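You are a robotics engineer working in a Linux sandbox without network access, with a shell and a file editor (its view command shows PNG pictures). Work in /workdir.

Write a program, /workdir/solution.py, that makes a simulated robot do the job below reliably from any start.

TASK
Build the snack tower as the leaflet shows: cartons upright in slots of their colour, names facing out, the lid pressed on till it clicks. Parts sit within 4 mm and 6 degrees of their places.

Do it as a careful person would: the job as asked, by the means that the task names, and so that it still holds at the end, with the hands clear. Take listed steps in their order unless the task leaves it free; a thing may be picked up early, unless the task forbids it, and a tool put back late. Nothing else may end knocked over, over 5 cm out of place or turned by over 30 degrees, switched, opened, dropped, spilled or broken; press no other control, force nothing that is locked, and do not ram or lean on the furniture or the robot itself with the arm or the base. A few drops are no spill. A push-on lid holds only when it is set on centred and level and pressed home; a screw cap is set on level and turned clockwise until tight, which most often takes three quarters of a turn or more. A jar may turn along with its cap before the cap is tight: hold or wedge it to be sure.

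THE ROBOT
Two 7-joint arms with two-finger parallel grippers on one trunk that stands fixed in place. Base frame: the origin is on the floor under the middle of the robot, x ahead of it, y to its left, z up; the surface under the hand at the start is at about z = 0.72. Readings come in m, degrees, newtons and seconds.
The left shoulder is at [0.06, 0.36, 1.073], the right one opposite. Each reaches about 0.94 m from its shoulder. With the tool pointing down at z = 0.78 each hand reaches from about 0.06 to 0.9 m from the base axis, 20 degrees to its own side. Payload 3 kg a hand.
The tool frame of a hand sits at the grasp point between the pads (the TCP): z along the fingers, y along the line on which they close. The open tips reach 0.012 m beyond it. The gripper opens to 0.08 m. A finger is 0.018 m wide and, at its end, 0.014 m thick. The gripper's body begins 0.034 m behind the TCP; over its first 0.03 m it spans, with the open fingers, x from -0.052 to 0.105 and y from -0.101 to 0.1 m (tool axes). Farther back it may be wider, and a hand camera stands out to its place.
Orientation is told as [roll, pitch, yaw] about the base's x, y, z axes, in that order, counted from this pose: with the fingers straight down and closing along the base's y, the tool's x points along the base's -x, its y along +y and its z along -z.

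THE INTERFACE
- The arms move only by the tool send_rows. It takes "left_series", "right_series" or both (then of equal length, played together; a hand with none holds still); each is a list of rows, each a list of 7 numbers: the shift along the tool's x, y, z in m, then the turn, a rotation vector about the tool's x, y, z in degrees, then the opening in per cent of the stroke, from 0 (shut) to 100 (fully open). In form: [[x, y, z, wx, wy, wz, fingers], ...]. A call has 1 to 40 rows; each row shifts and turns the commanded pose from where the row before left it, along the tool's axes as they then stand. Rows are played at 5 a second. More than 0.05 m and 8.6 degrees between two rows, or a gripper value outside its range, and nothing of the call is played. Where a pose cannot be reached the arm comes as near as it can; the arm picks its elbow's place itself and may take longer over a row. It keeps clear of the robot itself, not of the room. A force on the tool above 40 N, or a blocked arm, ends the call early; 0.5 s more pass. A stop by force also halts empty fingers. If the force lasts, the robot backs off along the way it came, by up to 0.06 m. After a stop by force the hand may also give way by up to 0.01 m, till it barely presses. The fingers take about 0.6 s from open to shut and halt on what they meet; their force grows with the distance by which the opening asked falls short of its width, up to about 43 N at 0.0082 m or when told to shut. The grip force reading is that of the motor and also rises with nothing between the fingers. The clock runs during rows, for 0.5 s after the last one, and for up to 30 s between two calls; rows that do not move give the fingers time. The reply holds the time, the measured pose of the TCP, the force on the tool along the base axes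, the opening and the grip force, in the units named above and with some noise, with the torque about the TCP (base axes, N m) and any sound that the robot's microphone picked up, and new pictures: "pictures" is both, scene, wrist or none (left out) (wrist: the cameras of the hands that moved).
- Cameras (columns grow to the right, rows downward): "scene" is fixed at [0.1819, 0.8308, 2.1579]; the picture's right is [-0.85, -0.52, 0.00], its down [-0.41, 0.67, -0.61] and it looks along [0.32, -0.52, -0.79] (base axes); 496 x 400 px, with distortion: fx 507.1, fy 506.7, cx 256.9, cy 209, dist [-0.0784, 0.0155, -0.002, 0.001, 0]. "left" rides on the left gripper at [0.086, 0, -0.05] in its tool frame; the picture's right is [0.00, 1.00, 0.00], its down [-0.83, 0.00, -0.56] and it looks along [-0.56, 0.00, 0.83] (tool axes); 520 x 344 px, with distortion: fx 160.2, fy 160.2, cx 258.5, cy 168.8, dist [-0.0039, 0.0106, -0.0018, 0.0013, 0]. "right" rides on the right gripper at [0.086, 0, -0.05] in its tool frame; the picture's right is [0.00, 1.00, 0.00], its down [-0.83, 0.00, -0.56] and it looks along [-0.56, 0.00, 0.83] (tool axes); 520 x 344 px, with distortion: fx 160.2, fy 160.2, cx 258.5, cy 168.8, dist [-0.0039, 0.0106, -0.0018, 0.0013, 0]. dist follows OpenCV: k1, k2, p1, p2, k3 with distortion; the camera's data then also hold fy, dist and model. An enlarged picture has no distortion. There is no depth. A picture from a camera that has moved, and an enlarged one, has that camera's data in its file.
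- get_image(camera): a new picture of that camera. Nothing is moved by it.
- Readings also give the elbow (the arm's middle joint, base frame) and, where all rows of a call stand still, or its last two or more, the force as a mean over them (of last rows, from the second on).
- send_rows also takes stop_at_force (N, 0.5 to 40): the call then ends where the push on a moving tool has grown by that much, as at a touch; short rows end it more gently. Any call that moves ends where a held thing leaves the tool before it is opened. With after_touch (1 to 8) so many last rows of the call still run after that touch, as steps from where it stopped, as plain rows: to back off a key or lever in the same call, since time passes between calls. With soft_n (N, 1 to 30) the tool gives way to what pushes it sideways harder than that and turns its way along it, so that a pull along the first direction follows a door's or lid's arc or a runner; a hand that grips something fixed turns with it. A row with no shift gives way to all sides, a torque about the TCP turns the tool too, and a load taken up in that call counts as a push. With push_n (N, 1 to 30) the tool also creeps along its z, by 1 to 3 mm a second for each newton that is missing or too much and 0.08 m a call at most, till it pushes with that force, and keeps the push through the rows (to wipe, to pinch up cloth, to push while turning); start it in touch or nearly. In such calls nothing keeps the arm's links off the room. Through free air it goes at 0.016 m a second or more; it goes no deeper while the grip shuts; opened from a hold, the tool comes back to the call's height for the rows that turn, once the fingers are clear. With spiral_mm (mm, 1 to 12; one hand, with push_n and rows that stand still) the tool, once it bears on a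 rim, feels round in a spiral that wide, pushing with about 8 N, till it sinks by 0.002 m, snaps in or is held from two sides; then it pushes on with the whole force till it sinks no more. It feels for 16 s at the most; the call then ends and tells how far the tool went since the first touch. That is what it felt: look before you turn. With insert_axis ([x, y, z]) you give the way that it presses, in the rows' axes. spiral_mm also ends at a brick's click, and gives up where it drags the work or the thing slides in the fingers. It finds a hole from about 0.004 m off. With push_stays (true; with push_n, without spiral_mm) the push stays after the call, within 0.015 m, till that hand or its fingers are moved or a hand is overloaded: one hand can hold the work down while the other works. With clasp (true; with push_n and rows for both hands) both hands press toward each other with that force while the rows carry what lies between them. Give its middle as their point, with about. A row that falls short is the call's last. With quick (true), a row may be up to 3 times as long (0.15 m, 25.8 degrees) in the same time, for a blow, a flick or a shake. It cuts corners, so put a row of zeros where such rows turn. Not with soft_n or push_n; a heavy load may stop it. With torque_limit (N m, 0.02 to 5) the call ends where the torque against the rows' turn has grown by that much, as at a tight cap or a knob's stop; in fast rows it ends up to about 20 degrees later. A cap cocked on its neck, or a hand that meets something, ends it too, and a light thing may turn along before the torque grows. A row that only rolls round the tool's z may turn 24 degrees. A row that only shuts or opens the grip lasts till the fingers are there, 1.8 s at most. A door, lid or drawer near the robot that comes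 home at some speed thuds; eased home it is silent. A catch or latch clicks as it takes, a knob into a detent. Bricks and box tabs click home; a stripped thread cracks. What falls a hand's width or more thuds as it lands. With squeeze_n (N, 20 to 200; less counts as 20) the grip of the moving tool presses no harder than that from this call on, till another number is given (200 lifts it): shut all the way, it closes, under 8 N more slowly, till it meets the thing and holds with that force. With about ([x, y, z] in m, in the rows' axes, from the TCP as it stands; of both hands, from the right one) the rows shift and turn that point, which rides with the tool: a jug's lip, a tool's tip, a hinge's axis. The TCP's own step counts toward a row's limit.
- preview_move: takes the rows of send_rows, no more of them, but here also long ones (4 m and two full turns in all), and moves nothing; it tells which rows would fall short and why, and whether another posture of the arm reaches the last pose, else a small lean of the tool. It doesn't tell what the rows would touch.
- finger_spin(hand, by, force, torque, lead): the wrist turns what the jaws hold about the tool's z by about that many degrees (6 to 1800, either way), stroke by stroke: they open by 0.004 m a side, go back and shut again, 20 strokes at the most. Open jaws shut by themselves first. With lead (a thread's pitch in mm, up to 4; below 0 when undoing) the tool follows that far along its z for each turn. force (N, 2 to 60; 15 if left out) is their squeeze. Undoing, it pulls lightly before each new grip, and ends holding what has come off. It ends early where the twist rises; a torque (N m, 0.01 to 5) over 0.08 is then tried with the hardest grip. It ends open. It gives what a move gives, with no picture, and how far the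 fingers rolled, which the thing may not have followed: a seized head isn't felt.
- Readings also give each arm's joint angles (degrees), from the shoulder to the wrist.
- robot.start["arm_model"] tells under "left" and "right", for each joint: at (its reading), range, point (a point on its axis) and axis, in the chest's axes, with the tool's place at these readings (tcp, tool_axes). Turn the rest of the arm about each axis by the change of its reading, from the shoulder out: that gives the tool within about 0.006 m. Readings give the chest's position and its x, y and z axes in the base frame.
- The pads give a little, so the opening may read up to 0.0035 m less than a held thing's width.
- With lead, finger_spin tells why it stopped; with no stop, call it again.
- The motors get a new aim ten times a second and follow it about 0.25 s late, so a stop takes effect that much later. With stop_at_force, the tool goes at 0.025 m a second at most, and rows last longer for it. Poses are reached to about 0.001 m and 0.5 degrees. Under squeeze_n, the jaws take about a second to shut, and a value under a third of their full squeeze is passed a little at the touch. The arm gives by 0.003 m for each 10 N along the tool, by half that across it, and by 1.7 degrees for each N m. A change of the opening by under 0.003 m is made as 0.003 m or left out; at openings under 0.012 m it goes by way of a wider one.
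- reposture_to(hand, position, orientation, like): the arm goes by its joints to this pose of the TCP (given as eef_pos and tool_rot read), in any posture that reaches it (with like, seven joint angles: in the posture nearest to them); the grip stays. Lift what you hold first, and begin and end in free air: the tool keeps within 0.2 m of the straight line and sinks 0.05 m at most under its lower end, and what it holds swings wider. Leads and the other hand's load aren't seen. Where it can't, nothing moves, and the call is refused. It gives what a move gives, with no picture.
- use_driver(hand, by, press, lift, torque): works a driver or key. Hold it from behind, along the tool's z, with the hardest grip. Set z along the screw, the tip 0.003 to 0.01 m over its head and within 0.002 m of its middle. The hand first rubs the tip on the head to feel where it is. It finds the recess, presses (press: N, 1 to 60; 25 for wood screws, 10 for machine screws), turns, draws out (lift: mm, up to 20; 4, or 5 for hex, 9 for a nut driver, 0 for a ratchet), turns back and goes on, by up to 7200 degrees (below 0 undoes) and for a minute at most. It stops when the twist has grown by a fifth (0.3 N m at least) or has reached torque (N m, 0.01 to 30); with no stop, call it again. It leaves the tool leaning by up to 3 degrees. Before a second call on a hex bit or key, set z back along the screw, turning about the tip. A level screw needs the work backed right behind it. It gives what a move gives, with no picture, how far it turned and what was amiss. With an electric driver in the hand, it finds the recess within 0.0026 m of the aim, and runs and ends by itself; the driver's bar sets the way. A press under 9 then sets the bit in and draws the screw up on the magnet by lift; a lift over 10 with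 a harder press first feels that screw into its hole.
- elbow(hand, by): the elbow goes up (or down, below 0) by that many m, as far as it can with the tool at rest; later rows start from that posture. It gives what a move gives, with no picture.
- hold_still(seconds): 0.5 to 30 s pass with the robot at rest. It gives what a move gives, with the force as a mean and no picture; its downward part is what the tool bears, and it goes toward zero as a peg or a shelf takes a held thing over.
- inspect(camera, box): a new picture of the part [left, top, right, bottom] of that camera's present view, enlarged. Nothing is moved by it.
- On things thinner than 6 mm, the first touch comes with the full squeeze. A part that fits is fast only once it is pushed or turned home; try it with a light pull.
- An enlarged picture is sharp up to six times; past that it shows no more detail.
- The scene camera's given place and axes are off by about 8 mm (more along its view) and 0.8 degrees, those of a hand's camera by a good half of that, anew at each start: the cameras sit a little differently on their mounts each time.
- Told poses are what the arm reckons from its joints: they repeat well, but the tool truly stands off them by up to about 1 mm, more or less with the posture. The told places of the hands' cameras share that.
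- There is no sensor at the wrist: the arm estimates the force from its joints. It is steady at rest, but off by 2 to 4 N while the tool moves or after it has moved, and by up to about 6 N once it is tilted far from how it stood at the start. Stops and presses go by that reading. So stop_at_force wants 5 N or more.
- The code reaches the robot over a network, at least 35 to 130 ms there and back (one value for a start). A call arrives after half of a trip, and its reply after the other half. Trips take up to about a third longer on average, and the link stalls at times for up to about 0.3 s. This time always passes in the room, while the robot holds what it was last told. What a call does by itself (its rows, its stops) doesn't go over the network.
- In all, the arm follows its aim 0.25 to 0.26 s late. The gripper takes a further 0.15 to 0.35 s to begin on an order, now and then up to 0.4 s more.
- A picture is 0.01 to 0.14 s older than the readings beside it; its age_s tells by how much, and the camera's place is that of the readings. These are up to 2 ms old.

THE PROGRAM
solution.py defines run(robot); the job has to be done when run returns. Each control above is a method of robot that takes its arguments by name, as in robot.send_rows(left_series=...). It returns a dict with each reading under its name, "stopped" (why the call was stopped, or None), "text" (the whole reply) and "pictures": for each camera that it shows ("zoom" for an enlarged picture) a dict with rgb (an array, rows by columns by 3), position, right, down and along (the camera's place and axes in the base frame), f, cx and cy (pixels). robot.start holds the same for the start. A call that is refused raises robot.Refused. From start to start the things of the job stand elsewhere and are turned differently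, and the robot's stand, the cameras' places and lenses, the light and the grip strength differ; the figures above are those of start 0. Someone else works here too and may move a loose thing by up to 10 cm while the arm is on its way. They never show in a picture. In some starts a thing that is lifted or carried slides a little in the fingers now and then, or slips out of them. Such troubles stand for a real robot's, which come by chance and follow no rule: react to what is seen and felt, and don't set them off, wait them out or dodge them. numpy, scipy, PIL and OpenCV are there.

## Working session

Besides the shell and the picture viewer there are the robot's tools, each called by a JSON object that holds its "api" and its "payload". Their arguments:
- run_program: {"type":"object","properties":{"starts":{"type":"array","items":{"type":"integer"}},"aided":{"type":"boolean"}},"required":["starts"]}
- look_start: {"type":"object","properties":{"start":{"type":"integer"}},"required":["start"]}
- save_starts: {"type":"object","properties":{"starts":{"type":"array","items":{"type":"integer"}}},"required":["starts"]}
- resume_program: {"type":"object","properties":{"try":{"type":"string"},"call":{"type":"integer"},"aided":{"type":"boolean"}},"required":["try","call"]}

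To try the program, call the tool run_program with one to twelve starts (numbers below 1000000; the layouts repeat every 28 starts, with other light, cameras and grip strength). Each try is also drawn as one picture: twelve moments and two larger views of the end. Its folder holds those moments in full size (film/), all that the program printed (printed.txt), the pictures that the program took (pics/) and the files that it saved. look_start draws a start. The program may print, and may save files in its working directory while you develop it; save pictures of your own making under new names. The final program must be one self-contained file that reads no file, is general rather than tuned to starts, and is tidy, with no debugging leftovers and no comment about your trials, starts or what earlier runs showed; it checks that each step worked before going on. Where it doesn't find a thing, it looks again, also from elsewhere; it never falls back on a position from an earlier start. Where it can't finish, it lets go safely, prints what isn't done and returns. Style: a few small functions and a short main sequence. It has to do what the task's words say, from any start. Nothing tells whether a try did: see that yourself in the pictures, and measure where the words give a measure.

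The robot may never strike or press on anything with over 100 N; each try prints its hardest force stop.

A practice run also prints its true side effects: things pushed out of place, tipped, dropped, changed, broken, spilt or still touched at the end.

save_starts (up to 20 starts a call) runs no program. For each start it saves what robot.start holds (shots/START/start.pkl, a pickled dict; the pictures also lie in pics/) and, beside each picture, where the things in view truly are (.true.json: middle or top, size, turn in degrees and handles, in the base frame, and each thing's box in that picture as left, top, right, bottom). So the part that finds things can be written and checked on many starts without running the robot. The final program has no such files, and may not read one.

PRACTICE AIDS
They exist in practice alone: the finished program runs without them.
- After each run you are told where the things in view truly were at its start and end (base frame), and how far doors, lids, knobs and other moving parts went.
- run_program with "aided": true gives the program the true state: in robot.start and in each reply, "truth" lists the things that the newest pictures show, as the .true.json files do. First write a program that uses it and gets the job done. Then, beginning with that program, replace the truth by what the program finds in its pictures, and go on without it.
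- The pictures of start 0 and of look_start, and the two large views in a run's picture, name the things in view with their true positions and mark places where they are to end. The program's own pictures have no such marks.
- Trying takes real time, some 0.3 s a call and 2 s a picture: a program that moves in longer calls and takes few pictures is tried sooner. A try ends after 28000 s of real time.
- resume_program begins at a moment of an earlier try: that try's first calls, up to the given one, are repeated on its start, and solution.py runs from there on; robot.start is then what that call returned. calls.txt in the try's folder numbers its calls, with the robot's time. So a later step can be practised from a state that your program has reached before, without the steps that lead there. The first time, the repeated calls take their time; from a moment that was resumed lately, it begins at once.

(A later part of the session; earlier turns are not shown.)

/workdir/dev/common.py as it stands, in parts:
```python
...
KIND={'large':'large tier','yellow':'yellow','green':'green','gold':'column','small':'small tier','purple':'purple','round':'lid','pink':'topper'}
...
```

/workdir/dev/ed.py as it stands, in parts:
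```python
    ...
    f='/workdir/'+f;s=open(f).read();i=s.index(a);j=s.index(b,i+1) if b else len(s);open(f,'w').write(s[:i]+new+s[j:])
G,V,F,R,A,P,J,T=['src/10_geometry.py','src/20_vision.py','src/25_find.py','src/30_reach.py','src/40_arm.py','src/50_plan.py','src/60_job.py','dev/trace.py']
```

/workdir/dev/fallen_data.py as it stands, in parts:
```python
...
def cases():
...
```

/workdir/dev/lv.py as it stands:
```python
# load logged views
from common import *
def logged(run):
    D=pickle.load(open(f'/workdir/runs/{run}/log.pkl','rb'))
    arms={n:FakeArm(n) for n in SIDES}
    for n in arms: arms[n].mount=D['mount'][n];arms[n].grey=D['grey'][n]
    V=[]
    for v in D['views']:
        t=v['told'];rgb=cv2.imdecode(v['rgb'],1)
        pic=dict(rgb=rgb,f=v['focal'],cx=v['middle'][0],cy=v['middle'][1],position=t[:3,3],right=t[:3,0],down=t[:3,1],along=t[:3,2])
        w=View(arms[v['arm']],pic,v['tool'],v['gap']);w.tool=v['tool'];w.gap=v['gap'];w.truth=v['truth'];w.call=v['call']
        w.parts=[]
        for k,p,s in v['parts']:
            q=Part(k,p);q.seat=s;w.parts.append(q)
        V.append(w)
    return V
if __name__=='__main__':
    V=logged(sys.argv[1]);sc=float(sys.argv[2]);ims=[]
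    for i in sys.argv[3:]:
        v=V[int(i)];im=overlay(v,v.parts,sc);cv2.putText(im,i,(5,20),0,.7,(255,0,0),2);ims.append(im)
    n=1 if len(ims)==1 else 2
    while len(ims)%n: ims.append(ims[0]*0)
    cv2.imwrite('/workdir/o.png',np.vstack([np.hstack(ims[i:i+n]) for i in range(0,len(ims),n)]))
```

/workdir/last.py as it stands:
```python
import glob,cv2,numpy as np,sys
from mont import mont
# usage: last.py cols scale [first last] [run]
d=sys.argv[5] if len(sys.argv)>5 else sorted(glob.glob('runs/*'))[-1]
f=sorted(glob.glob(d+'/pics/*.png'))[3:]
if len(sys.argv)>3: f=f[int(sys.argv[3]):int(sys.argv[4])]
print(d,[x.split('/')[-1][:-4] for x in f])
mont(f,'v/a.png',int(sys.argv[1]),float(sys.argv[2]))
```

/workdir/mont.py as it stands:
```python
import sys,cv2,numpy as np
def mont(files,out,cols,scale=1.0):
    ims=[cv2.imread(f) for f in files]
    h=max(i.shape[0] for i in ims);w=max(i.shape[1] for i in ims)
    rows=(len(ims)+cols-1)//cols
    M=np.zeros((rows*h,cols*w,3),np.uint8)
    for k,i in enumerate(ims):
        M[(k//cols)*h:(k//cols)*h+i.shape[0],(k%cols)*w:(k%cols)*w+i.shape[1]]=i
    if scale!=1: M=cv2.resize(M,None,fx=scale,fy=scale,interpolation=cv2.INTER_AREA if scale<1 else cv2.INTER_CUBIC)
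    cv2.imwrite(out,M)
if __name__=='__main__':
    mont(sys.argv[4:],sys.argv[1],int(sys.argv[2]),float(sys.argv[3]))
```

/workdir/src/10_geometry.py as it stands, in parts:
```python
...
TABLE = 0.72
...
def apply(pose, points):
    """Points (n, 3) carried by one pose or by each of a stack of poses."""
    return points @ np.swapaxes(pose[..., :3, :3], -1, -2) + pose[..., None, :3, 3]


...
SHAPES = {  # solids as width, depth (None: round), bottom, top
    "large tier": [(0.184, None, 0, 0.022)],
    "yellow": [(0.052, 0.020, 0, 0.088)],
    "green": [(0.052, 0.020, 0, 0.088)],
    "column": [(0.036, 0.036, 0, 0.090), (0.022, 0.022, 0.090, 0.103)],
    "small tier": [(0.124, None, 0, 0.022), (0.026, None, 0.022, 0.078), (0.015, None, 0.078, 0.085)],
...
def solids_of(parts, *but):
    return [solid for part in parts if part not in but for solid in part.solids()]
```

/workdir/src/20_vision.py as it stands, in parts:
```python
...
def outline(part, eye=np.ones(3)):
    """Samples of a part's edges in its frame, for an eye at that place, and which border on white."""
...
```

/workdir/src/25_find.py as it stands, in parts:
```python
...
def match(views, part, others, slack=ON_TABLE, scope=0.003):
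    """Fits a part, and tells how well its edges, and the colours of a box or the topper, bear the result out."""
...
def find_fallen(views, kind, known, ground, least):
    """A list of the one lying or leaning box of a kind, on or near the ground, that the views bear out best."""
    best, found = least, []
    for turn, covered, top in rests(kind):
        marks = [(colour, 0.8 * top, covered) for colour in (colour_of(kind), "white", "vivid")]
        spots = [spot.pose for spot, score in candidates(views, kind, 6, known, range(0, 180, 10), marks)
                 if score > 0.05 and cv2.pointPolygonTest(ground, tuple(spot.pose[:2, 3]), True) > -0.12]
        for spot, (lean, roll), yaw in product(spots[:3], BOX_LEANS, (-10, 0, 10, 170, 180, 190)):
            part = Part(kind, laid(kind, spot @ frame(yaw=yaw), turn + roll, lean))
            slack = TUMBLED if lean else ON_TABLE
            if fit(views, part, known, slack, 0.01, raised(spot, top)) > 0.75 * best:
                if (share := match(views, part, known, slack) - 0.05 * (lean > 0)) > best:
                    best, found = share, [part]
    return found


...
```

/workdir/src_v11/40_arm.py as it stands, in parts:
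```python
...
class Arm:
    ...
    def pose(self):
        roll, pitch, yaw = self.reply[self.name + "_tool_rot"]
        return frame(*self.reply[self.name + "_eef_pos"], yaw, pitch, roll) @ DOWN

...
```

```bash
cd /workdir && cat src/60_job.py
```

```text
# ---------------------------------------------------------------- the job

HOVER = 0.045
SURE = 0.68  # a box whose outline shows less well in a survey may be lying or leaning
OVERVIEW = [(0.52, 0.28, 0), (0.6, 0.06, 0), (0.75, 0.08, -150), (0.8, 0.3, -180)]  # x, y, yaw of the left hand
SHIFTS = 0, 0.08, -0.08  # how far to the side of these places the hands look in each round
ANYTHING = [(frame(), (4, 4, 0, 0.99))]  # the space in which things on the table may be
IN_HAND = np.array([0.002, 0.001, 0.004, 0.01, 0.06, 0.03])  # how far a round part may have moved in the fingers
SUNK = np.array([0.0003, 0.001, 0.005, 0.01, 0.005, 0.03])  # a box or the topper shows either that it sank
SWUNG = np.array([0.002, 0.001, 0.0005, 0.01, 0.04, 0.03])  # or, once a touch has told its height, that it swung
PIVOTED = np.array([0.003, 0.002, 0.003, 0.03, 0.15, 0.03])  # one that lay may hang askew
IN_SEAT = np.array([0.002, 0.002, 0.0005, 0.02, 0.02, 0.08])
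TRIES = [(0, 0), (0, 0), (0.002, 0), (-0.002, 0), (0, 0.002), (0, -0.002), (0.004, 0), (-0.004, 0)]  # y: along the grip


class Job:
    def __init__(self, robot):
        self.arms = {side: Arm(robot, name) for name, side in SIDES.items()}
        self.scene, self.missing, self.moves = None, [], 0
        self.doubted = []  # places where a part seemed to be missing

    def solids(self, *but):
        return self.scene.solids(*but) if self.scene else ANYTHING

    def call_up(self, side):
        """The arm of that side, with the other one out of its way."""
        other = self.arms[-side]
        if apart(other.aim, other.home)[0] > 0.02:
            other.travel(other.home, self.solids())
        return self.arms[side]

    # ------------------------------------------------------------ looking

    def overview(self, shift):
        views = []
        for side in sorted(self.arms, key=lambda side: -apart(self.arms[side].aim, self.arms[side].home)[0]):
            arm = self.call_up(side)
            if arm.aim[2, 3] < 0.99:
                arm.travel(within_reach(side, [raised(arm.aim, 0.99 - arm.aim[2, 3])])[0], self.solids())
            arm.opening = 0.08
            for x, y, yaw in OVERVIEW:
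                arm.travel(frame(x - abs(shift) / 2, side * (y + shift), 1.04, side * yaw) @ DOWN, ANYTHING)
                views.append(arm.look())
            arm.grey = table_grey(views[-len(OVERVIEW):]) if arm.grey is None else arm.grey
        return views

    def calibrate(self, views):
        """Finds the large tier, and by it how the cameras truly sit."""
        arms = list(self.arms.values())
        for tier, _ in candidates(views, "large tier", 5, [], *MARKS["large tier"][1:]):
            fit(views, tier, [], scope=0.012, arms=arms)
            if fit(views, tier, [], scope=0.008, arms=arms) > 0.5:
                return tier
            for arm in arms:
                arm.mount = np.eye(4)
        return None

    def first_survey(self):
        views, missing = [], ["large tier"]
        for shift in SHIFTS:
            views = views[-2 * len(OVERVIEW):] + self.overview(shift)
            if tier := self.calibrate(views):
                parts = [tier]
                if not (missing := complete(views, parts, SURE) and complete(views, parts)):
                    break
        else:
            raise Stuck("not found: " + ", ".join(missing))
        self.scene = Scene(parts)
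        parts.append(Part("stand", raised(self.scene.one("topper").pose, -0.006)))
        for side in (views[-1].arm.side, -views[-1].arm.side):
            arm = self.call_up(side)
            for yaw in (-140, -60, 20):
                pose = frame(*tier.pose[:2, 3], 0.94, side * yaw) @ DOWN @ frame(x=-0.03)
                pose = within_reach(side, [pose], 0.01)[0]
                if clearance(side, pose[None], arm.balls(), self.solids())[0] > 0.02:
                    arm.travel(pose, self.solids())
                    views.append(arm.look())
        share = fit(views, tier, solids_of(parts, tier), arms=list(self.arms.values()))
        face_bow(views, tier, solids_of(parts, tier))
        if share < 0.6 or self.update(views):
            self.survey()

    def update(self, views, least=0.72):
        """Measures every part anew, and searches for those that have left their places; names the missing."""
        scene, parts, tier = self.scene, self.scene.parts, self.scene.one("large tier")
        if not self.confirm(views, tier):
            if not (found := find(views, tier.kind, 1, [])):
                return [tier.kind]
            face_bow(views, found[0], solids_of(scene.loose()))
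            scene.shift(tier, found[0].pose)
        parts[:] = [part for part in parts if part.kind not in STEPS or (
            self.confirm(views, part, SURE) if part.seat is None else not self.likeness(views, part)[0] < 0.3)]
        for kind in complete(views, parts, SURE):
            if kind in BOXES:
                parts += find_fallen(views, kind, solids_of(parts), scene.ground, least)
            elif kind == "topper":
                parts += find_fallen_topper(views, solids_of(parts))
        missing = complete(views, parts)
        for part in scene.loose():
            if part.kind == "topper" and not part.fallen():
                scene.one("stand").pose = upright(part.pose, TABLE)
            if part.kind in CARTONS and not part.fallen():
                read_print(views, part, solids_of(parts))
        return missing

    def survey(self):
        """Looks from more and more places till all parts are found, or fallen ones that may hide the rest."""
        views = []
        for shift in SHIFTS:
            views = views[-2 * len(OVERVIEW):] + self.overview(shift)
            self.missing = self.update(views, 0.65) if shift == SHIFTS[-1] else self.update(views)
            if not self.missing or self.scene.fallen() and "topper" not in self.missing:
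                return
        raise Stuck("not found: " + ", ".join(self.missing))

    def likeness(self, views, part, slack=ON_TABLE, scope=0.003):
        """How well the views bear out the part about where it was, and the pose that they show."""
        twin = copy(part)
        return match(views, twin, solids_of(self.scene.parts, part), slack, scope), twin.pose

    def confirm(self, views, part, least=0.5):
        """Whether the part is still about where it was; if so, its pose is refined."""
        share, pose = self.likeness(views, part, LEANING if part.kind == "topper" else ON_TABLE)
        if part.kind in CARTONS and share < 0.85:
            rival, there = best_nearby(views, Part(part.kind, pose), solids_of(self.scene.parts, part))
            if rival > share + 0.12:
                part.pose = there if part.fallen() else part.pose
                return False
        if share > max(least, 0.55):
            self.scene.shift(part, pose)
        return not share <= least

    def doubt(self, part):
        """Raises Surprise for a part that a view missed, unless a survey has since found it in that very place."""
        if all(apart(part.pose, place)[0] > 0.005 for place in self.doubted):
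            self.doubted.append(part.pose)
            raise Surprise(f"the {part.kind} is not where it was")

    def check_around(self, view, *but):
        """Looks whether the parts near the hand are still where they were."""
        for part in self.scene.loose(ORDER[:-1]):
            if part not in but and apart(part.pose, view.told)[0] < 0.33:
                if self.likeness([view], part, ON_TABLE / 5, 0.002)[0] < 0.25:
                    self.doubt(part)

    def vantage(self, arm, poses, points, otherwise):
        """Of the poses that the arm can take, the first from which it sees most of the points."""
        poses, solids = np.array(poses), self.solids(arm.load)
        poses = poses[np.isfinite(strain(arm.side, poses)) & (clearance(arm.side, poses, arm.balls(), solids) > 0.012)]
        seen = []
        for pose in poses:
            load = Part(arm.load.kind, pose @ inv(arm.hold)).solids() if arm.load else []
            seen.append(arm.view_from(pose).shows(points, solids + load).mean())
        return next((pose for pose, share in zip(poses, seen) if share >= 0.8 * max(seen)), otherwise)

    def looks_at(self, arm, part, pose, from_sides=False):
        """The view of the part from this pose, or else, as always for the flat topper, views from both sides of it."""
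        views = []
        for aside in (0.045, -0.045) if from_sides or part.kind == "topper" else ():
            poses = [raised(pose, rise) @ frame(y=aside) for rise in (0, 0.03, 0.06)]
            arm.travel(self.vantage(arm, poses, apply(part.pose, 0.11 * UP[None]), pose), self.solids())
            views.append(arm.look())
        arm.travel(pose, self.solids())
        return views or [arm.look()]

    def study(self, part):
        """Reads a carton's print from close by; tells whether that worked."""
        width, depth, _, height = SHAPES[part.kind][0]
        spots = np.array(list(product((-0.3 * width, 0.3 * width), [-depth / 2], (0.25 * height, 0.6 * height))))
        for pose in sorted((part.pose, part.pose @ frame(yaw=180)), key=lambda pose: pose[2, 1]) * 2:
            face = apply(pose, spots)
            front = frame(*face.mean(0)[:2], TABLE, np.degrees(np.arctan2(-pose[0, 1], pose[1, 1])))
            poses = [front @ frame(x, -out, z, 90 + yaw) @ DOWN for z in (0.14, 0.18, 0.24)
                     for out in (0.03, 0.08, -0.04) for x in (0, -0.05, 0.05) for yaw in (0, 50, -50, 180)]
            arm = self.call_up(1 if part.pose[1, 3] > -0.05 else -1)
            arm.travel(self.vantage(arm, poses, face, arm.aim), self.solids())
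            view = arm.look(face.mean(0))
            if not self.confirm([view], part):
                self.doubt(part)
            if read_print([view], part, self.solids()):
                return True
        return False

    # ------------------------------------------------------------ handling

    def come_over(self, move):
        """Brings the hand over the part, and measures it once more."""
        arm, part = self.call_up(move.grip.side), move.part
        arm.opening = move.grip.width + PICK_PLAY if move.grip.width else 0
        hover = above(part.pose @ move.grip.hold, HOVER)
        views = self.looks_at(arm, part, hover)
        if not (self.confirm(views, part) or self.confirm(views + self.looks_at(arm, part, hover, True), part)):
            self.doubt(part)
        self.check_around(views[-1], part)
        arm.slide(above(part.pose @ move.grip.hold, HOVER))
        return arm

    def reach_for(self, move):
        """Goes down around the part."""
        arm = self.come_over(move)
        if not arm.slide(move.part.pose @ move.grip.hold, 0.005, stop_at_force=8):
            arm.slide(above(arm.aim, HOVER))
            raise Surprise(f"the hand met something on its way to the {move.part.kind}")
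        return arm

    def slide_tier(self, move):
        """Spreads the fingers in the large tier's socket and draws it over the table."""
        arm, tier = self.reach_for(move), move.part
        arm.fingers(0.012, squeeze_n=200)
        arm.slide(move.end @ move.grip.hold, 0.005, stop_at_force=25)
        arm.fingers(0)
        tier.pose = upright(arm.pose() @ inv(move.grip.hold), TABLE)
        arm.slide(raised(arm.aim, 0.09))
        if not fit([arm.look()], tier, solids_of(self.scene.parts, tier), scope=0.007) > 0.6:
            raise Surprise("the large tier did not follow")

    def drag(self, move):
        """Presses the shut fingertips on a fallen box and draws it over the table."""
        arm, part = self.come_over(move), move.part
        arm.slide(raised(arm.aim, -HOVER - 0.01), 0.0015, stop_at_force=5)
        start = arm.aim
        arm.slide(frame(*(move.end - part.pose)[:2, 3]) @ start, 0.003, push_n=7, stop_at_force=15)
        part.pose = frame(*(arm.aim - start)[:2, 3]) @ part.pose
        arm.slide(raised(arm.aim, HOVER), 0.01)
        if not self.confirm([arm.look()], part, SURE):
            raise Surprise(f"the {part.kind} lies otherwise now")

    def take(self, move):
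        arm, part, hold = self.reach_for(move), move.part, move.grip.hold
        if part.kind == "topper" and part.fallen():  # its stick is so thin that the fingertips feel for the table
            arm.slide(raised(arm.aim, -0.01), 0.001, stop_at_force=5)
            hold = inv(part.pose) @ arm.pose()
        arm.grasp(part.kind, move.grip.width)
        if part.kind in BOXES and arm.gap() < move.grip.width - 0.003:  # the fingers have turned it square
            hold = frame(*hold[:3, 3], -wrap(yaw_of(hold @ DOWN), 90)) @ frame(*-hold[:3, 3]) @ hold
        arm.load, arm.hold, arm.way_back = part, hold, move._replace(end=part.pose)
        part.read &= not (part.kind in CARTONS and part.fallen())
        if not arm.holds():
            raise Surprise(f"the fingers missed the {part.kind}")
        if part.kind == "topper" and not part.fallen():
            self.draw_out(arm)
        return arm

    def draw_out(self, arm):
        """Sets the topper upright, as its stick would bind aslant, and draws it gently out of its stand."""
        straight = upright(arm.load.pose @ frame(z=0.012), arm.load.pose[2, 3])
        arm.way_back = arm.way_back._replace(end=straight)
        if not all(arm.slide(raised(straight @ arm.hold, rise), 0.002, stop_at_force=25) for rise in (0, 0.026)):
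            self.let_go(arm, PICK_PLAY)
            raise Surprise("the topper did not come out of its stand")

    def measure_load(self, arm, slack=SUNK):
        """Looks how the part sits in the fingers."""
        part = arm.load
        slack = PIVOTED if part.fallen() else IN_HAND if part.kind in ROUND else slack
        view = arm.look()
        if not arm.holds():
            raise Surprise(f"the {part.kind} slipped out")
        pivot, give = upright(arm.pose() @ DOWN, arm.pose()[2, 3]), 0.001 * (part.kind in CARTONS)
        if fit([view], part, solids_of(self.scene.parts, part), slack, 0.005, pivot, give=give) > 0.55:
            arm.hold = inv(part.pose) @ arm.pose()
        part.pose = arm.pose() @ inv(arm.hold)
        return view

    def put_down(self, arm, move, wary=True):
        """Sets the part on the table."""
        part, goal = move.part, move.end @ move.grip.hold
        arm.travel(raised(goal, 0.03), self.solids(part))
        view = self.measure_load(arm)
        if wary:
            self.check_around(view, part)
        end = move.end if part.fallen() or part.kind == "topper" else upright(goal @ inv(arm.hold), move.end[2, 3])
        arm.slide(raised(end @ arm.hold, 0.025))
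        arm.slide(raised(end @ arm.hold, -0.0005), 0.004, stop_at_force=6)
        self.let_go(arm, move.grip.width + PICK_PLAY)
        part.pose = end
        if not self.confirm([arm.look()], part) and wary:
            self.doubt(part)

    def bring(self, arm, move):
        """Carries the part over its seat, and measures both."""
        part = move.part
        holder, depth = self.scene.one(STEPS[part.kind][0]), STEPS[part.kind][2]
        pose = raised(move.end @ arm.hold, SHAPES[part.kind][0][3] + 0.008 if part.kind in BOXES else depth + 0.035)
        if part.kind in ROUND:  # they hide what is under them
            poses = [frame(yaw=turn) @ frame(x=out) @ frame(yaw=-turn) @ raised(pose, rise) for out in (0, 0.09, 0.13)
                     for rise in (0, 0.03) for turn in range(0, 360, 30) if out or not turn]
            pose = self.vantage(arm, poses, apply(holder.pose, outline(holder)[0][:, 0]), pose)
        arm.travel(pose, self.solids(part))
        if not self.confirm([self.measure_load(arm)], holder, 0.35):
            self.doubt(holder)

    def insert(self, arm, holder, seat, depth):
        """Lowers the part into its seat by feel; returns how much it stops short."""
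        part = arm.load
        goal = holder.pose @ seat @ arm.hold
        arm.travel(raised(goal, max(arm.aim[2, 3] - goal[2, 3], depth + 0.008)), self.solids(part))
        arm.slide(raised(goal, depth + 0.015), 0.005, stop_at_force=8)
        view = self.measure_load(arm)
        hold = arm.hold
        for x, y in TRIES:
            if part.kind == "topper":
                self.confirm([view], holder)
            goal = holder.pose @ seat @ arm.hold
            goal = frame(*frame(yaw=yaw_of(goal @ DOWN))[:2, :2] @ (x, y)) @ goal
            arm.slide(raised(goal, depth + 0.005), 0.005, stop_at_force=8)
            arm.slide(raised(goal, {"lid": 0.001, "topper": -0.002}.get(part.kind, 0)), 0.003, stop_at_force=6)
            short = arm.pose()[2, 3] - goal[2, 3]
            if short < max(depth - 0.005, 0.0045):
                return short
            early = short - depth + 0.0015
            arm.hold = hold = raised(hold, early - np.clip(early, -0.002, 0.002))
            arm.slide(raised(arm.aim, 0.02))
            view = self.measure_load(arm, SWUNG)
        raise Surprise(f"the {part.kind} did not go in")

    def press(self, arm, goal):
        """Presses the lid harder and harder till it clicks."""
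        rest, arm.heard = arm.force(), ""
        for depth in np.arange(0, 0.016, 0.001):
            arm.play([raised(goal, -depth)] * 2)
            if "snap" in arm.heard or arm.force() - rest > 31:
                break
        arm.slide(goal)
        if "snap" not in arm.heard:
            raise Stuck("the lid did not click")

    def put_in(self, arm, move):
        """Sets the part into its seat in the tower, and looks whether it sits right."""
        part, grip = move.part, move.grip
        holder_kind, seats, depth = STEPS[part.kind]
        holder = self.scene.one(holder_kind)
        seat = inv(holder.pose) @ move.end
        self.bring(arm, move)
        short = self.insert(arm, holder, seat, depth)
        if not arm.holds():
            raise Surprise(f"the {part.kind} slipped out")
        if part.kind == "lid":
            self.press(arm, holder.pose @ seat @ arm.hold)
        elif short > 0.002:  # it sticks half way: let it sink by itself, and set it straight
            arm.fingers(grip.width + RELEASE_PLAY)
            arm.slide(holder.pose @ seat @ grip.hold, 0.004, stop_at_force=6)
            arm.grasp(part.kind, grip.width)
        self.let_go(arm, grip.width + RELEASE_PLAY)
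        part.pose, part.seat = holder.pose @ seats[move.seat], move.seat
        share, pose = self.likeness(self.looks_at(arm, part, arm.aim), part, IN_SEAT)
        off, angle = apart(part.pose, pose)
        if share < 0.4 or off > 0.004 or angle > 6:
            raise Surprise(f"the {part.kind} does not sit right")

    def let_go(self, arm, opening):
        part, arm.load = arm.load, None
        part.pose = arm.pose() @ inv(arm.hold)
        arm.fingers(opening)
        if part.kind == "topper":  # its card may be right over the fingertips
            arm.slide(arm.aim @ frame(z=-0.02), 0.005)
        arm.slide(raised(arm.aim, HOVER), 0.01)

    def carry_out(self, move):
        self.moves += 1
        if move.cost == np.inf or self.moves > 50:
            raise Stuck("no way to move the next part")
        move.part.tried.append(move.grip)
        if not move.grip.width:
            self.drag(move)
        elif move.seat is None:
            self.put_down(self.take(move), move)
        else:
            self.put_in(self.take(move), move)
        move.part.tried.clear()

    def empty_hands(self):
        """Stands what a hand still holds back where it came from."""
        for arm in self.arms.values():
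            if arm.load:
                arm.play([arm.aim] * 3)  # fingers that have lost their part need a moment to shut
                if arm.holds():
                    self.put_down(arm, arm.way_back, wary=False)
            arm.load = None

    # ------------------------------------------------------------ the steps

    def stand_up(self):
        while fallen := self.scene.fallen():
            for part in fallen:
                if not part.read:
                    self.study(part)
            self.carry_out(cheapest(map(self.scene.stand_up, fallen)))
        if self.missing:
            raise Surprise("still missing: " + ", ".join(self.missing))

    def place_tier(self):
        move, in_way = self.scene.tier_move()
        for part in in_way:
            self.carry_out(self.scene.aside(part, None, move.end, move.part.solids()))
        if move.part:
            self.slide_tier(move)

    def fill(self, kind):
        while self.scene.open_seats(kind):
            if not all(part.read or self.study(part) for part in self.scene.loose([kind])):
                raise Surprise(f"the print on a {kind} carton can't be read")
            self.carry_out(self.scene.rescue(kind) or self.scene.next_move(kind))

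    def build(self):
        """Takes the leaflet's steps; after a surprise it looks at everything anew and goes on."""
        for attempt in range(15):
            try:
                if attempt:
                    self.empty_hands()
                    self.survey()
                self.stand_up()
                if len(self.scene.built()) == 1:
                    self.place_tier()
                for kind in STEPS:
                    self.fill(kind)
                return
            except Surprise as surprise:
                print("Looking again:", surprise)
        raise Stuck("too much went wrong")

    def withdraw(self):
        """Lets go of what the hands hold and takes them clear of the table."""
        for _ in range(3):
            with suppress(Surprise):
                self.empty_hands()
                for arm in self.arms.values():
                    arm.travel(arm.home, self.solids())
                return

    def undone(self):
        seated = [part.kind for part in self.scene.built()] if self.scene else []
        return [kind for kind, (_, seats, _) in STEPS.items() if seated.count(kind) < len(seats)]


def run(robot):
    job = Job(robot)
    try:
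        job.first_survey()
        job.build()
    except (Stuck, Surprise, robot.Refused) as reason:
        print("Stopped:", reason)
    job.withdraw()
    print("Not in place: " + ", ".join(job.undone()) if job.undone() else "The tower is built.")
```

```bash
cd /workdir && cat dev/last.py && ls -d */062_start* 2>/dev/null | head -3; python3 dev/last.py -12,-11,-10,-9 062_start287 062_start288 062_start290 062_start297; ls -la o.png; cat dev/f193.txt | tail -n +7
```

```text
import sys,glob,cv2,numpy as np
rows=[]
for run in sys.argv[2:]:
    fs=sorted(glob.glob(f'/workdir/runs/{run}/pics/*zoom.png'))
    idx=[int(i) for i in sys.argv[1].split(',')]
    ims=[]
    for i in idx:
        im=cv2.imread(fs[i]);im=cv2.resize(im,(400,300));cv2.putText(im,run[4:]+' '+fs[i][-12:-9],(5,18),0,.55,(0,255,255),2);ims.append(im)
    rows.append(np.hstack(ims))
cv2.imwrite('/workdir/o.png',np.vstack(rows))
runs/062_start193
runs/062_start287
runs/062_start288
-rw-r--r-- 1 agent agent 2882932 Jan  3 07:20 o.png
022_start0 column z0.738 62s slopes [ 0. 90.  0.] err [-1. -1. -0.] 0.88 0.88 0.88 0.88 0.88
022_start0 green z0.753 61s slopes [ 1. 53. 37.] err [ 1. 10. -2.] 0.63 0.77 0.74 0.75 0.75
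022_start0 purple z0.739 51s slopes [46. 11. 42.] err [-1. 12.  8.] 0.61 0.76 0.81 0.94 0.79
```

View /workdir/o.png

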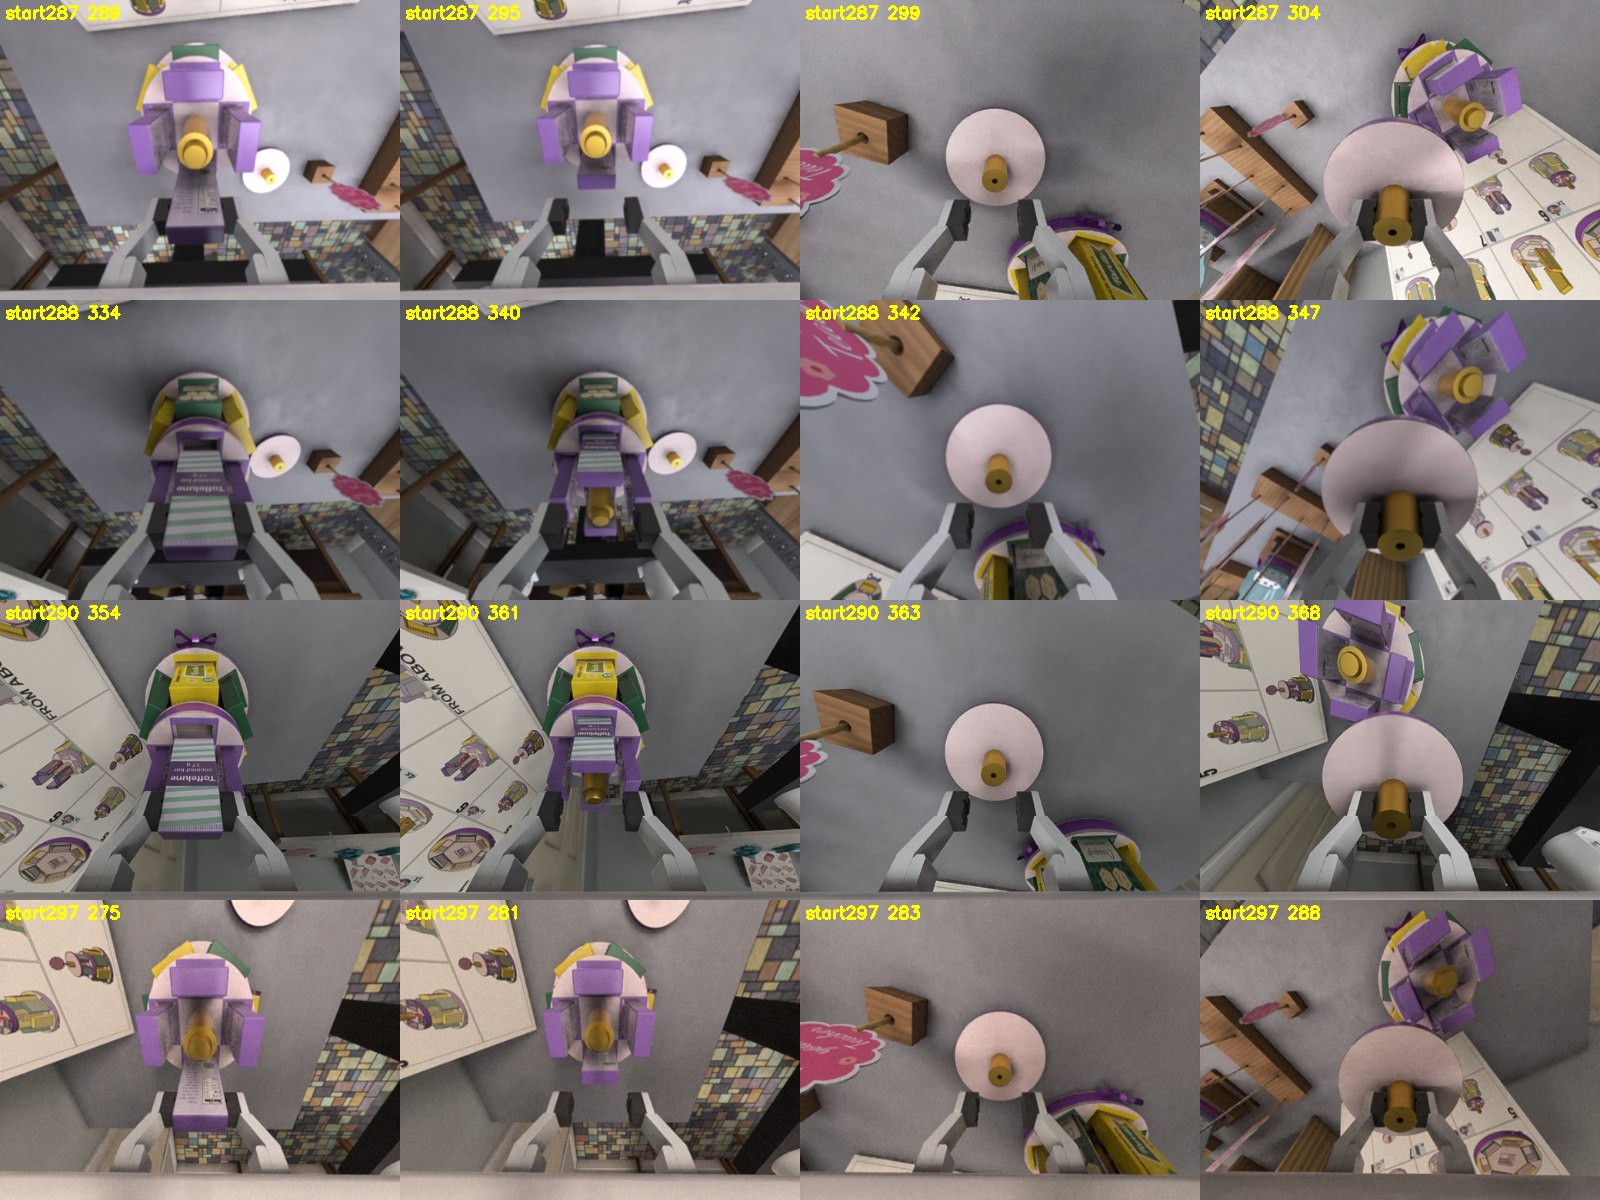

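```bash
cd /workdir/dev && cat fallen_data.py common.py mkdrag.py mkres.py; sleep 420; tail -n +7 f193.txt
```

```text
from lv import *
def cases():
    for run,idx in(('022_start0',range(21,29)),('022_start3',range(21,29)),('022_start12',range(21,29)),('022_start10',range(21,29)),('025_start32',None),('021_start29',None)):
        V=logged(run)
        if idx is None: idx=range(len(V)-24,len(V)-16)
        W=[V[i] for i in idx]
        T={}
        for v in W:
            for t in v.truth:
                if t['name'].split()[0] in KIND and (t.get('tilt') or 0)>5: T[t['name'],tuple(t['centre'])]=t
        yield run,V,W,list(T.values())
if __name__=='__main__':
    ims=[]
    for run,V,W,T in cases():
        print(run,len(V),[(v.arm.name[0],round(v.tool[2,3],2)) for v in W],[(t['name'].split()[0],t['centre'],t['tilt']) for t in T])
        for v in W:
            b=cv2.cvtColor(cv2.GaussianBlur(v.rgb/np.float32(v.arm.grey),(0,0),.6),cv2.COLOR_RGB2HSV)
            v.masks['any']=np.float32((b[...,1]>.15)|(b[...,2]>1.35))
        m=votes(W,'any',.015,solids_of(W[-1].parts))
        im=cv2.cvtColor(np.uint8(m*255),cv2.COLOR_GRAY2BGR)
        for t in T: cv2.circle(im,(int((t['centre'][1]+.72)/CELL),int((t['centre'][0]-.3)/CELL)),2,(0,0,255),-1)
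        ims.append(im[30:240,60:400])
    cv2.imwrite('/workdir/o.png',np.vstack([np.hstack(ims[:3]),np.hstack(ims[3:])]))
import pickle,glob,sys,time
for f in sorted(glob.glob('/workdir/src/[1-5]*.py')): exec(compile(open(f).read(),f,'exec'))
KIND={'large':'large tier','yellow':'yellow','green':'green','gold':'column','small':'small tier','purple':'purple','round':'lid','pink':'topper'}
STARTS=[1,2,3,5,6,7,8,9,10,11,12,13]
class FakeArm:
    def __init__(s,n): s.name=n;s.mount=np.eye(4);s.side=SIDES[n];s.grey=np.ones(3)
def true_parts(T):
    P=[]
    for t in T:
        k=KIND.get(t['name'].split()[0])
        if not k: continue
        p=frame(*t['centre'][:2],t['centre'][2]-t['size'][2]/2 if t['centre'][2]>0.775 else TABLE,t['yaw'])
        if k=='large tier': p=p@frame(y=0.009)
        P.append(Part(k,p))
    return P
def load(s):
    D=pickle.load(open(f'/workdir/runs/009_start{s}/log.pkl','rb'))
    arms={n:FakeArm(n) for n in SIDES}
    V=[View(arms[l['hand']],l['pic'],l['tool'],0.08) for l in D['log']]
    return arms,[v for v,l in zip(V,D['log']) if l['tag']=='survey'],[v for v,l in zip(V,D['log']) if l['tag']=='tier'],true_parts(D['truth']),D
def overlay(view,parts,scale=2,others=None):
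    im=cv2.resize(view.rgb[...,::-1].astype(np.uint8),None,fx=scale,fy=scale,interpolation=cv2.INTER_CUBIC)
    for p in parts:
        if p.kind=='leaflet': continue
        S=apply(p.pose,outline(p,(inv(p.pose)@view.camera())[:3,3])[0][:,0])
        S=S[view.shows(S,solids_of(parts) if others is None else others+p.solids())]
        for u in view.project(S): cv2.circle(im,tuple(np.round((u+.5)*scale-.5).astype(int)),1,(0,0,255),-1)
    return im
COL={'yellow':(0,200,255),'green':(0,140,0),'purple':(200,60,160),'column':(0,120,180),'topper':(150,100,255),'rack':(0,0,255)}
def draw(parts,scale=620,label=''):
    im=np.full((int(.62*scale),int(.92*scale),3),255,np.uint8)
    for p in parts:
        for pose,(w,d,b,t) in p.solids():
            X=np.array([(i*w/2,j*d/2,z) for i in(1,-1) for j in(1,-1) for z in(b,t)]) if d else ring(w/2,t)[:,0]
            X=apply(pose,X);U=cv2.convexHull(np.int32(np.c_[(.37-X[:,1])*scale,(1.05-X[:,0])*scale]))
            cv2.polylines(im,[U],True,COL.get(p.kind,(90,90,90)),2 if p.seat is None else 1)
    cv2.putText(im,label,(5,20),0,.6,(0,0,0),1);cv2.rectangle(im,(0,0),im.shape[1::-1],(0,0,0),2)
    return im
# builds a practice program for the end state of try 047_start197
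from t_topple import *
from pv import pictured
import subprocess
arms,V=pictured('047_start197','llllrrrr');arms['l'].grey=table_grey(V[:4]);arms['r'].grey=table_grey(V[4:8]);A=list(arms.values())
for tier,_ in candidates(V,'large tier',5,[],*MARKS['large tier'][1:]):
    fit(V,tier,[],scope=.012,arms=A);f=fit(V,tier,[],scope=.008,arms=A);print(f,tier.pose[:3,3])
    if f>.5: break
    for a in A: a.mount=np.eye(4)
parts=[tier];print(complete(V,parts,.68) and complete(V,parts))
print([(k,p[:3,3].round(3).tolist()) for k,p,s in T[680][1]])
L=[(k,p.tolist(),s) for k,p,s in T[680][1] if k not in('rack','leaflet')]+[(p.kind,p.pose.tolist(),None) for p in parts if p.kind in('rack','leaflet')]
S=dict(parts=L,ground=T[680][2].tolist(),mount={a.name:a.mount.tolist() for a in A},grey={a.name:np.array(a.grey).tolist() for a in A})
subprocess.run('/workdir/mk.sh')
open('/workdir/solution.py','a').write(f'''
_S={S!r}
_drag=Job.drag
def _drag2(self,move):
    def at(): return min([t for t in _R[0].truth if 'purple' in t['name']],key=lambda t:t['centre'][2])
    self.arms[1].robot.get_image(camera='scene');a=at();want=(move.end-move.part.pose)[:2,3];g=move.part.pose@move.grip.hold
    try: _drag(self,move)
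    finally:
        b=at();print('drag tilt %.0f yaw %.0f want'%(np.degrees(np.arccos(min(1,-g[2,2]))),yaw_of(g@DOWN)),(want*1000).round(),'got',((np.array(b['centre'])-a['centre'])*1000).round(),'turn',a['yaw'],b['yaw'],'z',b['centre'][2])
Job.drag=_drag2
def _run(robot):
    robot.start=dict(robot.start);robot.start["pictures"]={{n:robot.get_image(camera=n)["pictures"][n] for n in SIDES}}
    job=_T['job']=Job(robot)
    for a in job.arms.values(): a.mount=np.array(_S['mount'][a.name]);a.grey=np.array(_S['grey'][a.name])
    P=[]
    for k,p,s in _S['parts']:
        q=Part(k,np.array(p));q.seat=s;q.read=s is not None or k not in CARTONS;P.append(q)
    sc=job.scene=Scene(P);sc.ground=np.float32(_S['ground']);job.survey();rng=np.random.default_rng({sys.argv[2]})
    for i in range({sys.argv[1]}):
        p=sc.fallen()[0];m=sc.drag(p)
        if i:
            ways=presses(p)
            for _ in range(300):
                d=np.array([.56,.12])+rng.normal(0,.05,2)-p.pose[:2,3];d*=min(1,.08/np.linalg.norm(d));end=frame(*d)@p.pose;w=ways[rng.integers(len(ways),size=1)]
                path=np.array([frame(*d*t)@p.pose for t in(.25,.5,.75,1)])
                if distance(apply(path,outline(p)[0][:,0]),solids_of(sc.parts,p)).min()>.004 and efforts(w,[p.pose,*path],0,sc.solids(p)).max()<6: m=Move(1,p,w[0],end);break
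        try: job.drag(m)
        except Surprise as e: print('  ',e);job.survey()
    if {sys.argv[3]}: job.build()
    job.withdraw();print(job.undone())
''')
# builds a practice program that goes on from a saved scene
import sys,pickle,subprocess,numpy as np
L,g,A=pickle.load(open(f'/workdir/dev/fails/{sys.argv[1]}.pkl','rb'))
S=dict(parts=[(k,p.tolist(),s) for k,p,s in L],ground=g.tolist(),arms={n:(m.tolist(),np.array(c).tolist()) for n,(m,c) in A.items()})
subprocess.run('/workdir/mk.sh')
open('/workdir/solution.py','a').write(f'''
_S={S!r}
def _run(robot):
    robot.start=dict(robot.start);robot.start["pictures"]={{n:robot.get_image(camera=n)["pictures"][n] for n in SIDES}}
    job=_T['job']=Job(robot)
    for a in job.arms.values(): a.mount,a.grey=map(np.array,_S['arms'][a.name])
    P=[]
    for k,p,s in _S['parts']:
        q=Part(k,np.array(p));q.seat=s;q.read=s is not None or k not in CARTONS;P.append(q)
    sc=job.scene=Scene(P);sc.ground=np.float32(_S['ground']);job.survey()
    {sys.argv[2]}
    job.withdraw();print(job.undone())
''')
022_start0 column z0.738 62s slopes [ 0. 90.  0.] err [-1. -1. -0.] 0.88 0.88 0.88 0.88 0.88
022_start0 green z0.753 61s slopes [ 1. 53. 37.] err [ 1. 10. -2.] 0.63 0.77 0.74 0.75 0.75
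022_start0 purple z0.739 51s slopes [46. 11. 42.] err [-1. 12.  8.] 0.61 0.76 0.81 0.94 0.79
022_start3 column z0.738 73s slopes [ 0. 90.  0.] err [-0.  0. -0.] 0.92 0.92 0.92 0.92 0.92
022_start3 green z0.730 45s slopes [ 0. 90.  0.] err [ 0. -0.  0.] 0.95 0.97 0.97 0.96 0.96
022_start3 yellow z0.730 50s slopes [ 0. 90.  0.] err [1. 0. 0.] 0.94 0.95 0.97 0.97 0.96
022_start3 purple z0.739 43s slopes [90.  0.  0.] err [ 1.  0. -0.] 0.90 0.93 0.97 0.97 0.98
022_start3 purple z0.728 41s slopes [ 0. 90.  0.] err [ 0. -1.  0.] 0.96 0.96 0.96 0.94 0.93
022_start12 column z0.760 74s slopes [ 0. 90. -0.] err [-10.   9.  -0.] 0.83 0.83 0.83 0.83 0.83
022_start12 yellow z0.739 51s slopes [-3. 71. 18.] err [-19.  17.  -5.] 0.84 0.89 0.95 0.95 0.94
022_start12 green z0.739 45s slopes [ 4. 78. 11.] err [ 0.  0. -0.] 0.91 0.95 0.95 0.95 0.94
022_start12 purple z0.728 43s slopes [ 0. 90.  0.] err [-1.  1.  0.] 0.96 0.97 0.98 0.97 0.97
```

```bash
cd /workdir/dev && cat lv.py | head -30; mkdir -p /tmp/v11dev && for f in lv.py fallen_data.py common.py; do sed 's#/workdir/src/#/workdir/src_v11/#' $f > /tmp/v11dev/$f; done
cat > /tmp/v11dev/r.py <<'E'
from fallen_data import *
for run,V,W,T in cases():
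    parts=list(W[-1].parts)
    for t in sorted(T,key=lambda t:-t['size'][1]):
        k=KIND[t['name'].split()[0]]
        if k=='topper': continue
        t0=time.time();K=solids_of(parts);F=find_fallen(W,k,K,cv2.convexHull(np.float32([(.4,-.6),(.4,.4),(1,.4),(1,-.6)])));parts+=F
        s='%s %s z%.3f tilt %s %.0fs'%(run,k,t['centre'][2],t['tilt'],time.time()-t0)
        for p in F:
            c=apply(p.pose,np.array([[0,0,SHAPES[k][-1][3]/2]]))[0]
            e=min([c-t['centre'] for t in T if KIND[t['name'].split()[0]]==k],key=np.linalg.norm)
            s+=' slopes %s err %s %.2f'%(np.degrees(np.arcsin(p.pose[2,:3].clip(-1,1))).round(),(e*1000).round(),match(W,copy(p),K))
        print(s,flush=True)
E
cd /tmp/v11dev && (OMP_NUM_THREADS=1 nohup python3 -u r.py > r.txt 2>&1 &) ; sleep 570; cat r.txt
```

```text
# load logged views
from common import *
def logged(run):
    D=pickle.load(open(f'/workdir/runs/{run}/log.pkl','rb'))
    arms={n:FakeArm(n) for n in SIDES}
    for n in arms: arms[n].mount=D['mount'][n];arms[n].grey=D['grey'][n]
    V=[]
    for v in D['views']:
        t=v['told'];rgb=cv2.imdecode(v['rgb'],1)
        pic=dict(rgb=rgb,f=v['focal'],cx=v['middle'][0],cy=v['middle'][1],position=t[:3,3],right=t[:3,0],down=t[:3,1],along=t[:3,2])
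        w=View(arms[v['arm']],pic,v['tool'],v['gap']);w.tool=v['tool'];w.gap=v['gap'];w.truth=v['truth'];w.call=v['call']
        w.parts=[]
        for k,p,s in v['parts']:
            q=Part(k,p);q.seat=s;w.parts.append(q)
        V.append(w)
    return V
if __name__=='__main__':
    V=logged(sys.argv[1]);sc=float(sys.argv[2]);ims=[]
    for i in sys.argv[3:]:
        v=V[int(i)];im=overlay(v,v.parts,sc);cv2.putText(im,i,(5,20),0,.7,(255,0,0),2);ims.append(im)
    n=1 if len(ims)==1 else 2
    while len(ims)%n: ims.append(ims[0]*0)
    cv2.imwrite('/workdir/o.png',np.vstack([np.hstack(ims[i:i+n]) for i in range(0,len(ims),n)]))
022_start0 column z0.738 tilt 90 49s slopes [ 0. 90.  0.] err [-1. -1. -0.] 0.88
022_start0 green z0.753 tilt 53 39s slopes [ 2. 52. 38.] err [ 0. -1. -1.] 0.88
022_start0 purple z0.739 tilt 90 38s slopes [90.  0.  0.] err [-1. -1.  0.] 0.91
022_start3 column z0.738 tilt 90 50s slopes [ 0. 90.  0.] err [-0.  0. -0.] 0.92
022_start3 green z0.730 tilt 90 42s slopes [ 0. 90.  0.] err [ 0. -0.  0.] 0.95
022_start3 yellow z0.730 tilt 90 39s slopes [ 0. 90.  0.] err [ 0. -0.  0.] 0.94
022_start3 purple z0.739 tilt 90 37s slopes [ 0. 90.  0.] err [-0. -0.  0.] 0.96
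022_start3 purple z0.728 tilt 90 42s slopes [90.  0.  0.] err [ 0. -0. -0.] 0.91
022_start12 column z0.760 tilt 90 60s slopes [ 0. 90. -0.] err [-10.   9.  -0.] 0.83
022_start12 yellow z0.739 tilt 90 45s slopes [90.  0.  0.] err [ 614. -311.    7.] 0.89
022_start12 green z0.739 tilt 81 44s slopes [ 7. 78. 10.] err [ 1.  1. -0.] 0.93
022_start12 purple z0.728 tilt 90 28s slopes [ 0. 90.  0.] err [-1.  1.  0.] 0.96
022_start12 purple z0.728 tilt 90 26s slopes [ 0. 90.  0.] err [-1.  2.  0.] 0.92
```

```bash
cd /workdir/dev && sleep 240; tail -n +14 /tmp/v11dev/r.txt; echo; tail -n +19 f193.txt; pgrep -af "python3.13 -u"; cat a193.py pv.py
```

```text
022_start12 purple z0.728 tilt 90 35s slopes [ 0. 90.  0.] err [-12. -17.   0.] 0.74
022_start10 yellow z0.730 tilt 90 24s slopes [ 0. 90.  0.] err [ 1. -0.  0.] 0.94
025_start32 yellow z0.746 tilt 90 27s slopes [90.  0.  0.] err [-0.  0.  0.] 0.85
021_start29 purple z0.728 tilt 90 35s slopes [ 0. 90.  0.] err [0. 0. 0.] 0.93

022_start12 purple z0.728 39s slopes [ 0. 90.  0.] err [-0.  2.  0.] 0.92 0.94 0.94 0.91 0.88
022_start12 purple z0.728 62s slopes [ 0. 90.  0.] err [-12. -17.   0.] 0.74 0.75 0.75 0.74 0.75
022_start10 yellow z0.730 42s slopes [ 0. 90.  0.] err [ 1. -0.  0.] 0.94 0.99 0.99 0.99 0.99
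025_start32 yellow z0.746 65s slopes [90.  0.  0.] err [0. 0. 0.] 0.85 0.89 0.91 0.91 0.91
021_start29 purple z0.728 55s slopes [-18.  71.  -4.] err [-0. -0.  1.] 0.78 0.73 0.92 0.98 0.98
from t_stress import *
from pv import pictured
exec(open('/workdir/src/60_job.py').read())
hands=list('rrrrllll'+'lllrrr'+'ll'+'llllrrrr'+'l'*6+'llllrrrrrrrrllll'+'llll'+'llllrrrrrrrrllll'+'lll'+'llllrrrr'+'l')
arms,V=pictured('062_start193',hands);arms['r'].grey=table_grey(V[:4]);arms['l'].grey=table_grey(V[4:8]);A=list(arms.values())
for tier,_ in candidates(V[:8],'large tier',5,[],*MARKS['large tier'][1:]):
    fit(V[:8],tier,[],scope=.012,arms=A);f=fit(V[:8],tier,[],scope=.008,arms=A)
    if f>.5: break
    for a in A: a.mount=np.eye(4)
parts=[tier];print(complete(V[:8],parts,.68) and complete(V[:8],parts));print(fit(V[:14],tier,solids_of(parts,tier),arms=A));face_bow(V[:14],tier,solids_of(parts,tier))
sc=Scene(parts);parts.append(Part("stand", raised(sc.one("topper").pose, -0.006)))
job=Job.__new__(Job);job.scene=sc
def tell(W):
    for p in parts:
        if p.kind in('yellow','column'):
            print('   ',p.kind,apply(p.pose,np.array([[0,0,.044]]))[0].round(4),'slopes',np.degrees(np.arcsin(p.pose[2,:3])).round(),'%.2f'%job.likeness(W,p,TUMBLED/10)[0])
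if __name__=='__main__':
    ims=[]
    for (a,b),i in (((16,24),25),((30,38),47),((30,46),47),((50,58),68),((50,66),68),((69,77),77)):
        t=time.time();print(a,b,job.update(V[a:b]),'%.0fs'%(time.time()-t));tell(V[a:b]);ims.append(cv2.resize(overlay(V[i],parts,1),(530,352)))
    cv2.imwrite('/workdir/o.png',np.vstack([np.hstack(ims[:3]),np.hstack(ims[3:])]))
# views from the pictures that a try saved
from common import *
import json
def _cam(j):
    t=frame(*j['position']);t[:3,:3]=Rotation.from_matrix(np.column_stack([j[a] for a in('right','down','along')])).as_matrix();return t
CAM=frame(.086,0,-.05);CAM[:3,:3]=Rotation.from_matrix(np.column_stack([[0,1,0],[-.826,0,-.5635],[-.5635,0,.826]])).as_matrix()
def pictured(run,hands,gap=.08):
    arms={n[0]:FakeArm(n) for n in SIDES};V=[]
    for f,h in zip(sorted(glob.glob(f'/workdir/runs/{run}/pics/*zoom.png')),hands):
        j=json.load(open(f[:-3]+'json'));j['rgb']=cv2.imread(f)[...,::-1];tool=_cam(j)@inv(CAM)
        v=View(arms[h],j,tool,gap);v.tool=tool;v.file=f[-12:];V.append(v)
    return arms,V
```

```bash
cd /workdir && python3 - <<'E'
p='src/25_find.py';s=open(p).read()
old='''                if (share := match(views, part, known, slack) - 0.05 * (lean > 0)) > best:
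                    best, found = share, [part]
'''
new='''                share = match(views, part, known, slack) - 0.05 * (lean > 0)
                if share > best and apply(part.pose, outline(part)[0])[..., 2].min() > TABLE - 0.004:
                    best, found = share, [part]
'''
assert old in s;open(p,'w').write(s.replace(old,new))
E
cd dev && sed -e 's/,(1,-.6)\])))/,(1,-.6)])),.72)/' -e 's/^    parts=list(W\[-1\].parts)/    if run not in sys.argv: continue\n    parts=list(W[-1].parts)/' /tmp/v11dev/r.py > r12.py
export OMP_NUM_THREADS=1
(python3 -u r12.py 022_start0 022_start3 022_start10 > r12a.txt 2>&1 &) ; timeout 570 python3 -u r12.py 022_start12 025_start32 021_start29 > r12b.txt 2>&1; cat r12a.txt r12b.txt
```

```text
022_start0 column z0.738 tilt 90 47s slopes [ 0. 90.  0.] err [-1. -1. -0.] 0.88
022_start0 green z0.753 tilt 53 45s
022_start0 purple z0.739 tilt 90 39s slopes [90.  0.  0.] err [-1. -1.  0.] 0.80
022_start3 column z0.738 tilt 90 50s slopes [ 0. 90.  0.] err [-0.  0. -0.] 0.92
022_start3 green z0.730 tilt 90 35s slopes [ 0. 90.  0.] err [ 0. -0.  0.] 0.97
022_start3 yellow z0.730 tilt 90 35s slopes [ 0. 90.  0.] err [1. 0. 0.] 0.97
022_start3 purple z0.739 tilt 90 35s slopes [90.  0.  0.] err [ 1.  0. -0.] 0.97
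022_start3 purple z0.728 tilt 90 31s slopes [ 0. 90.  0.] err [ 0. -1.  0.] 0.96
022_start12 column z0.760 tilt 90 61s slopes [ 0. 90. -0.] err [-10.   9.  -0.] 0.83
022_start12 yellow z0.739 tilt 90 44s slopes [90.  0.  0.] err [ 619. -309.    7.] 0.89
022_start12 green z0.739 tilt 81 44s slopes [ 4. 78. 11.] err [ 0.  0. -0.] 0.95
022_start12 purple z0.728 tilt 90 35s slopes [ 0. 90.  0.] err [-1.  1.  0.] 0.98
022_start12 purple z0.728 tilt 90 36s slopes [ 0. 90.  0.] err [-0.  2.  0.] 0.95
022_start12 purple z0.728 tilt 90 52s slopes [ 0. 90.  0.] err [-12. -17.   0.] 0.75
025_start32 yellow z0.746 tilt 90 41s slopes [90.  0.  0.] err [0. 0. 0.] 0.91
021_start29 purple z0.728 tilt 90 38s slopes [-0. 89. -1.] err [0. 0. 2.] 0.49
```

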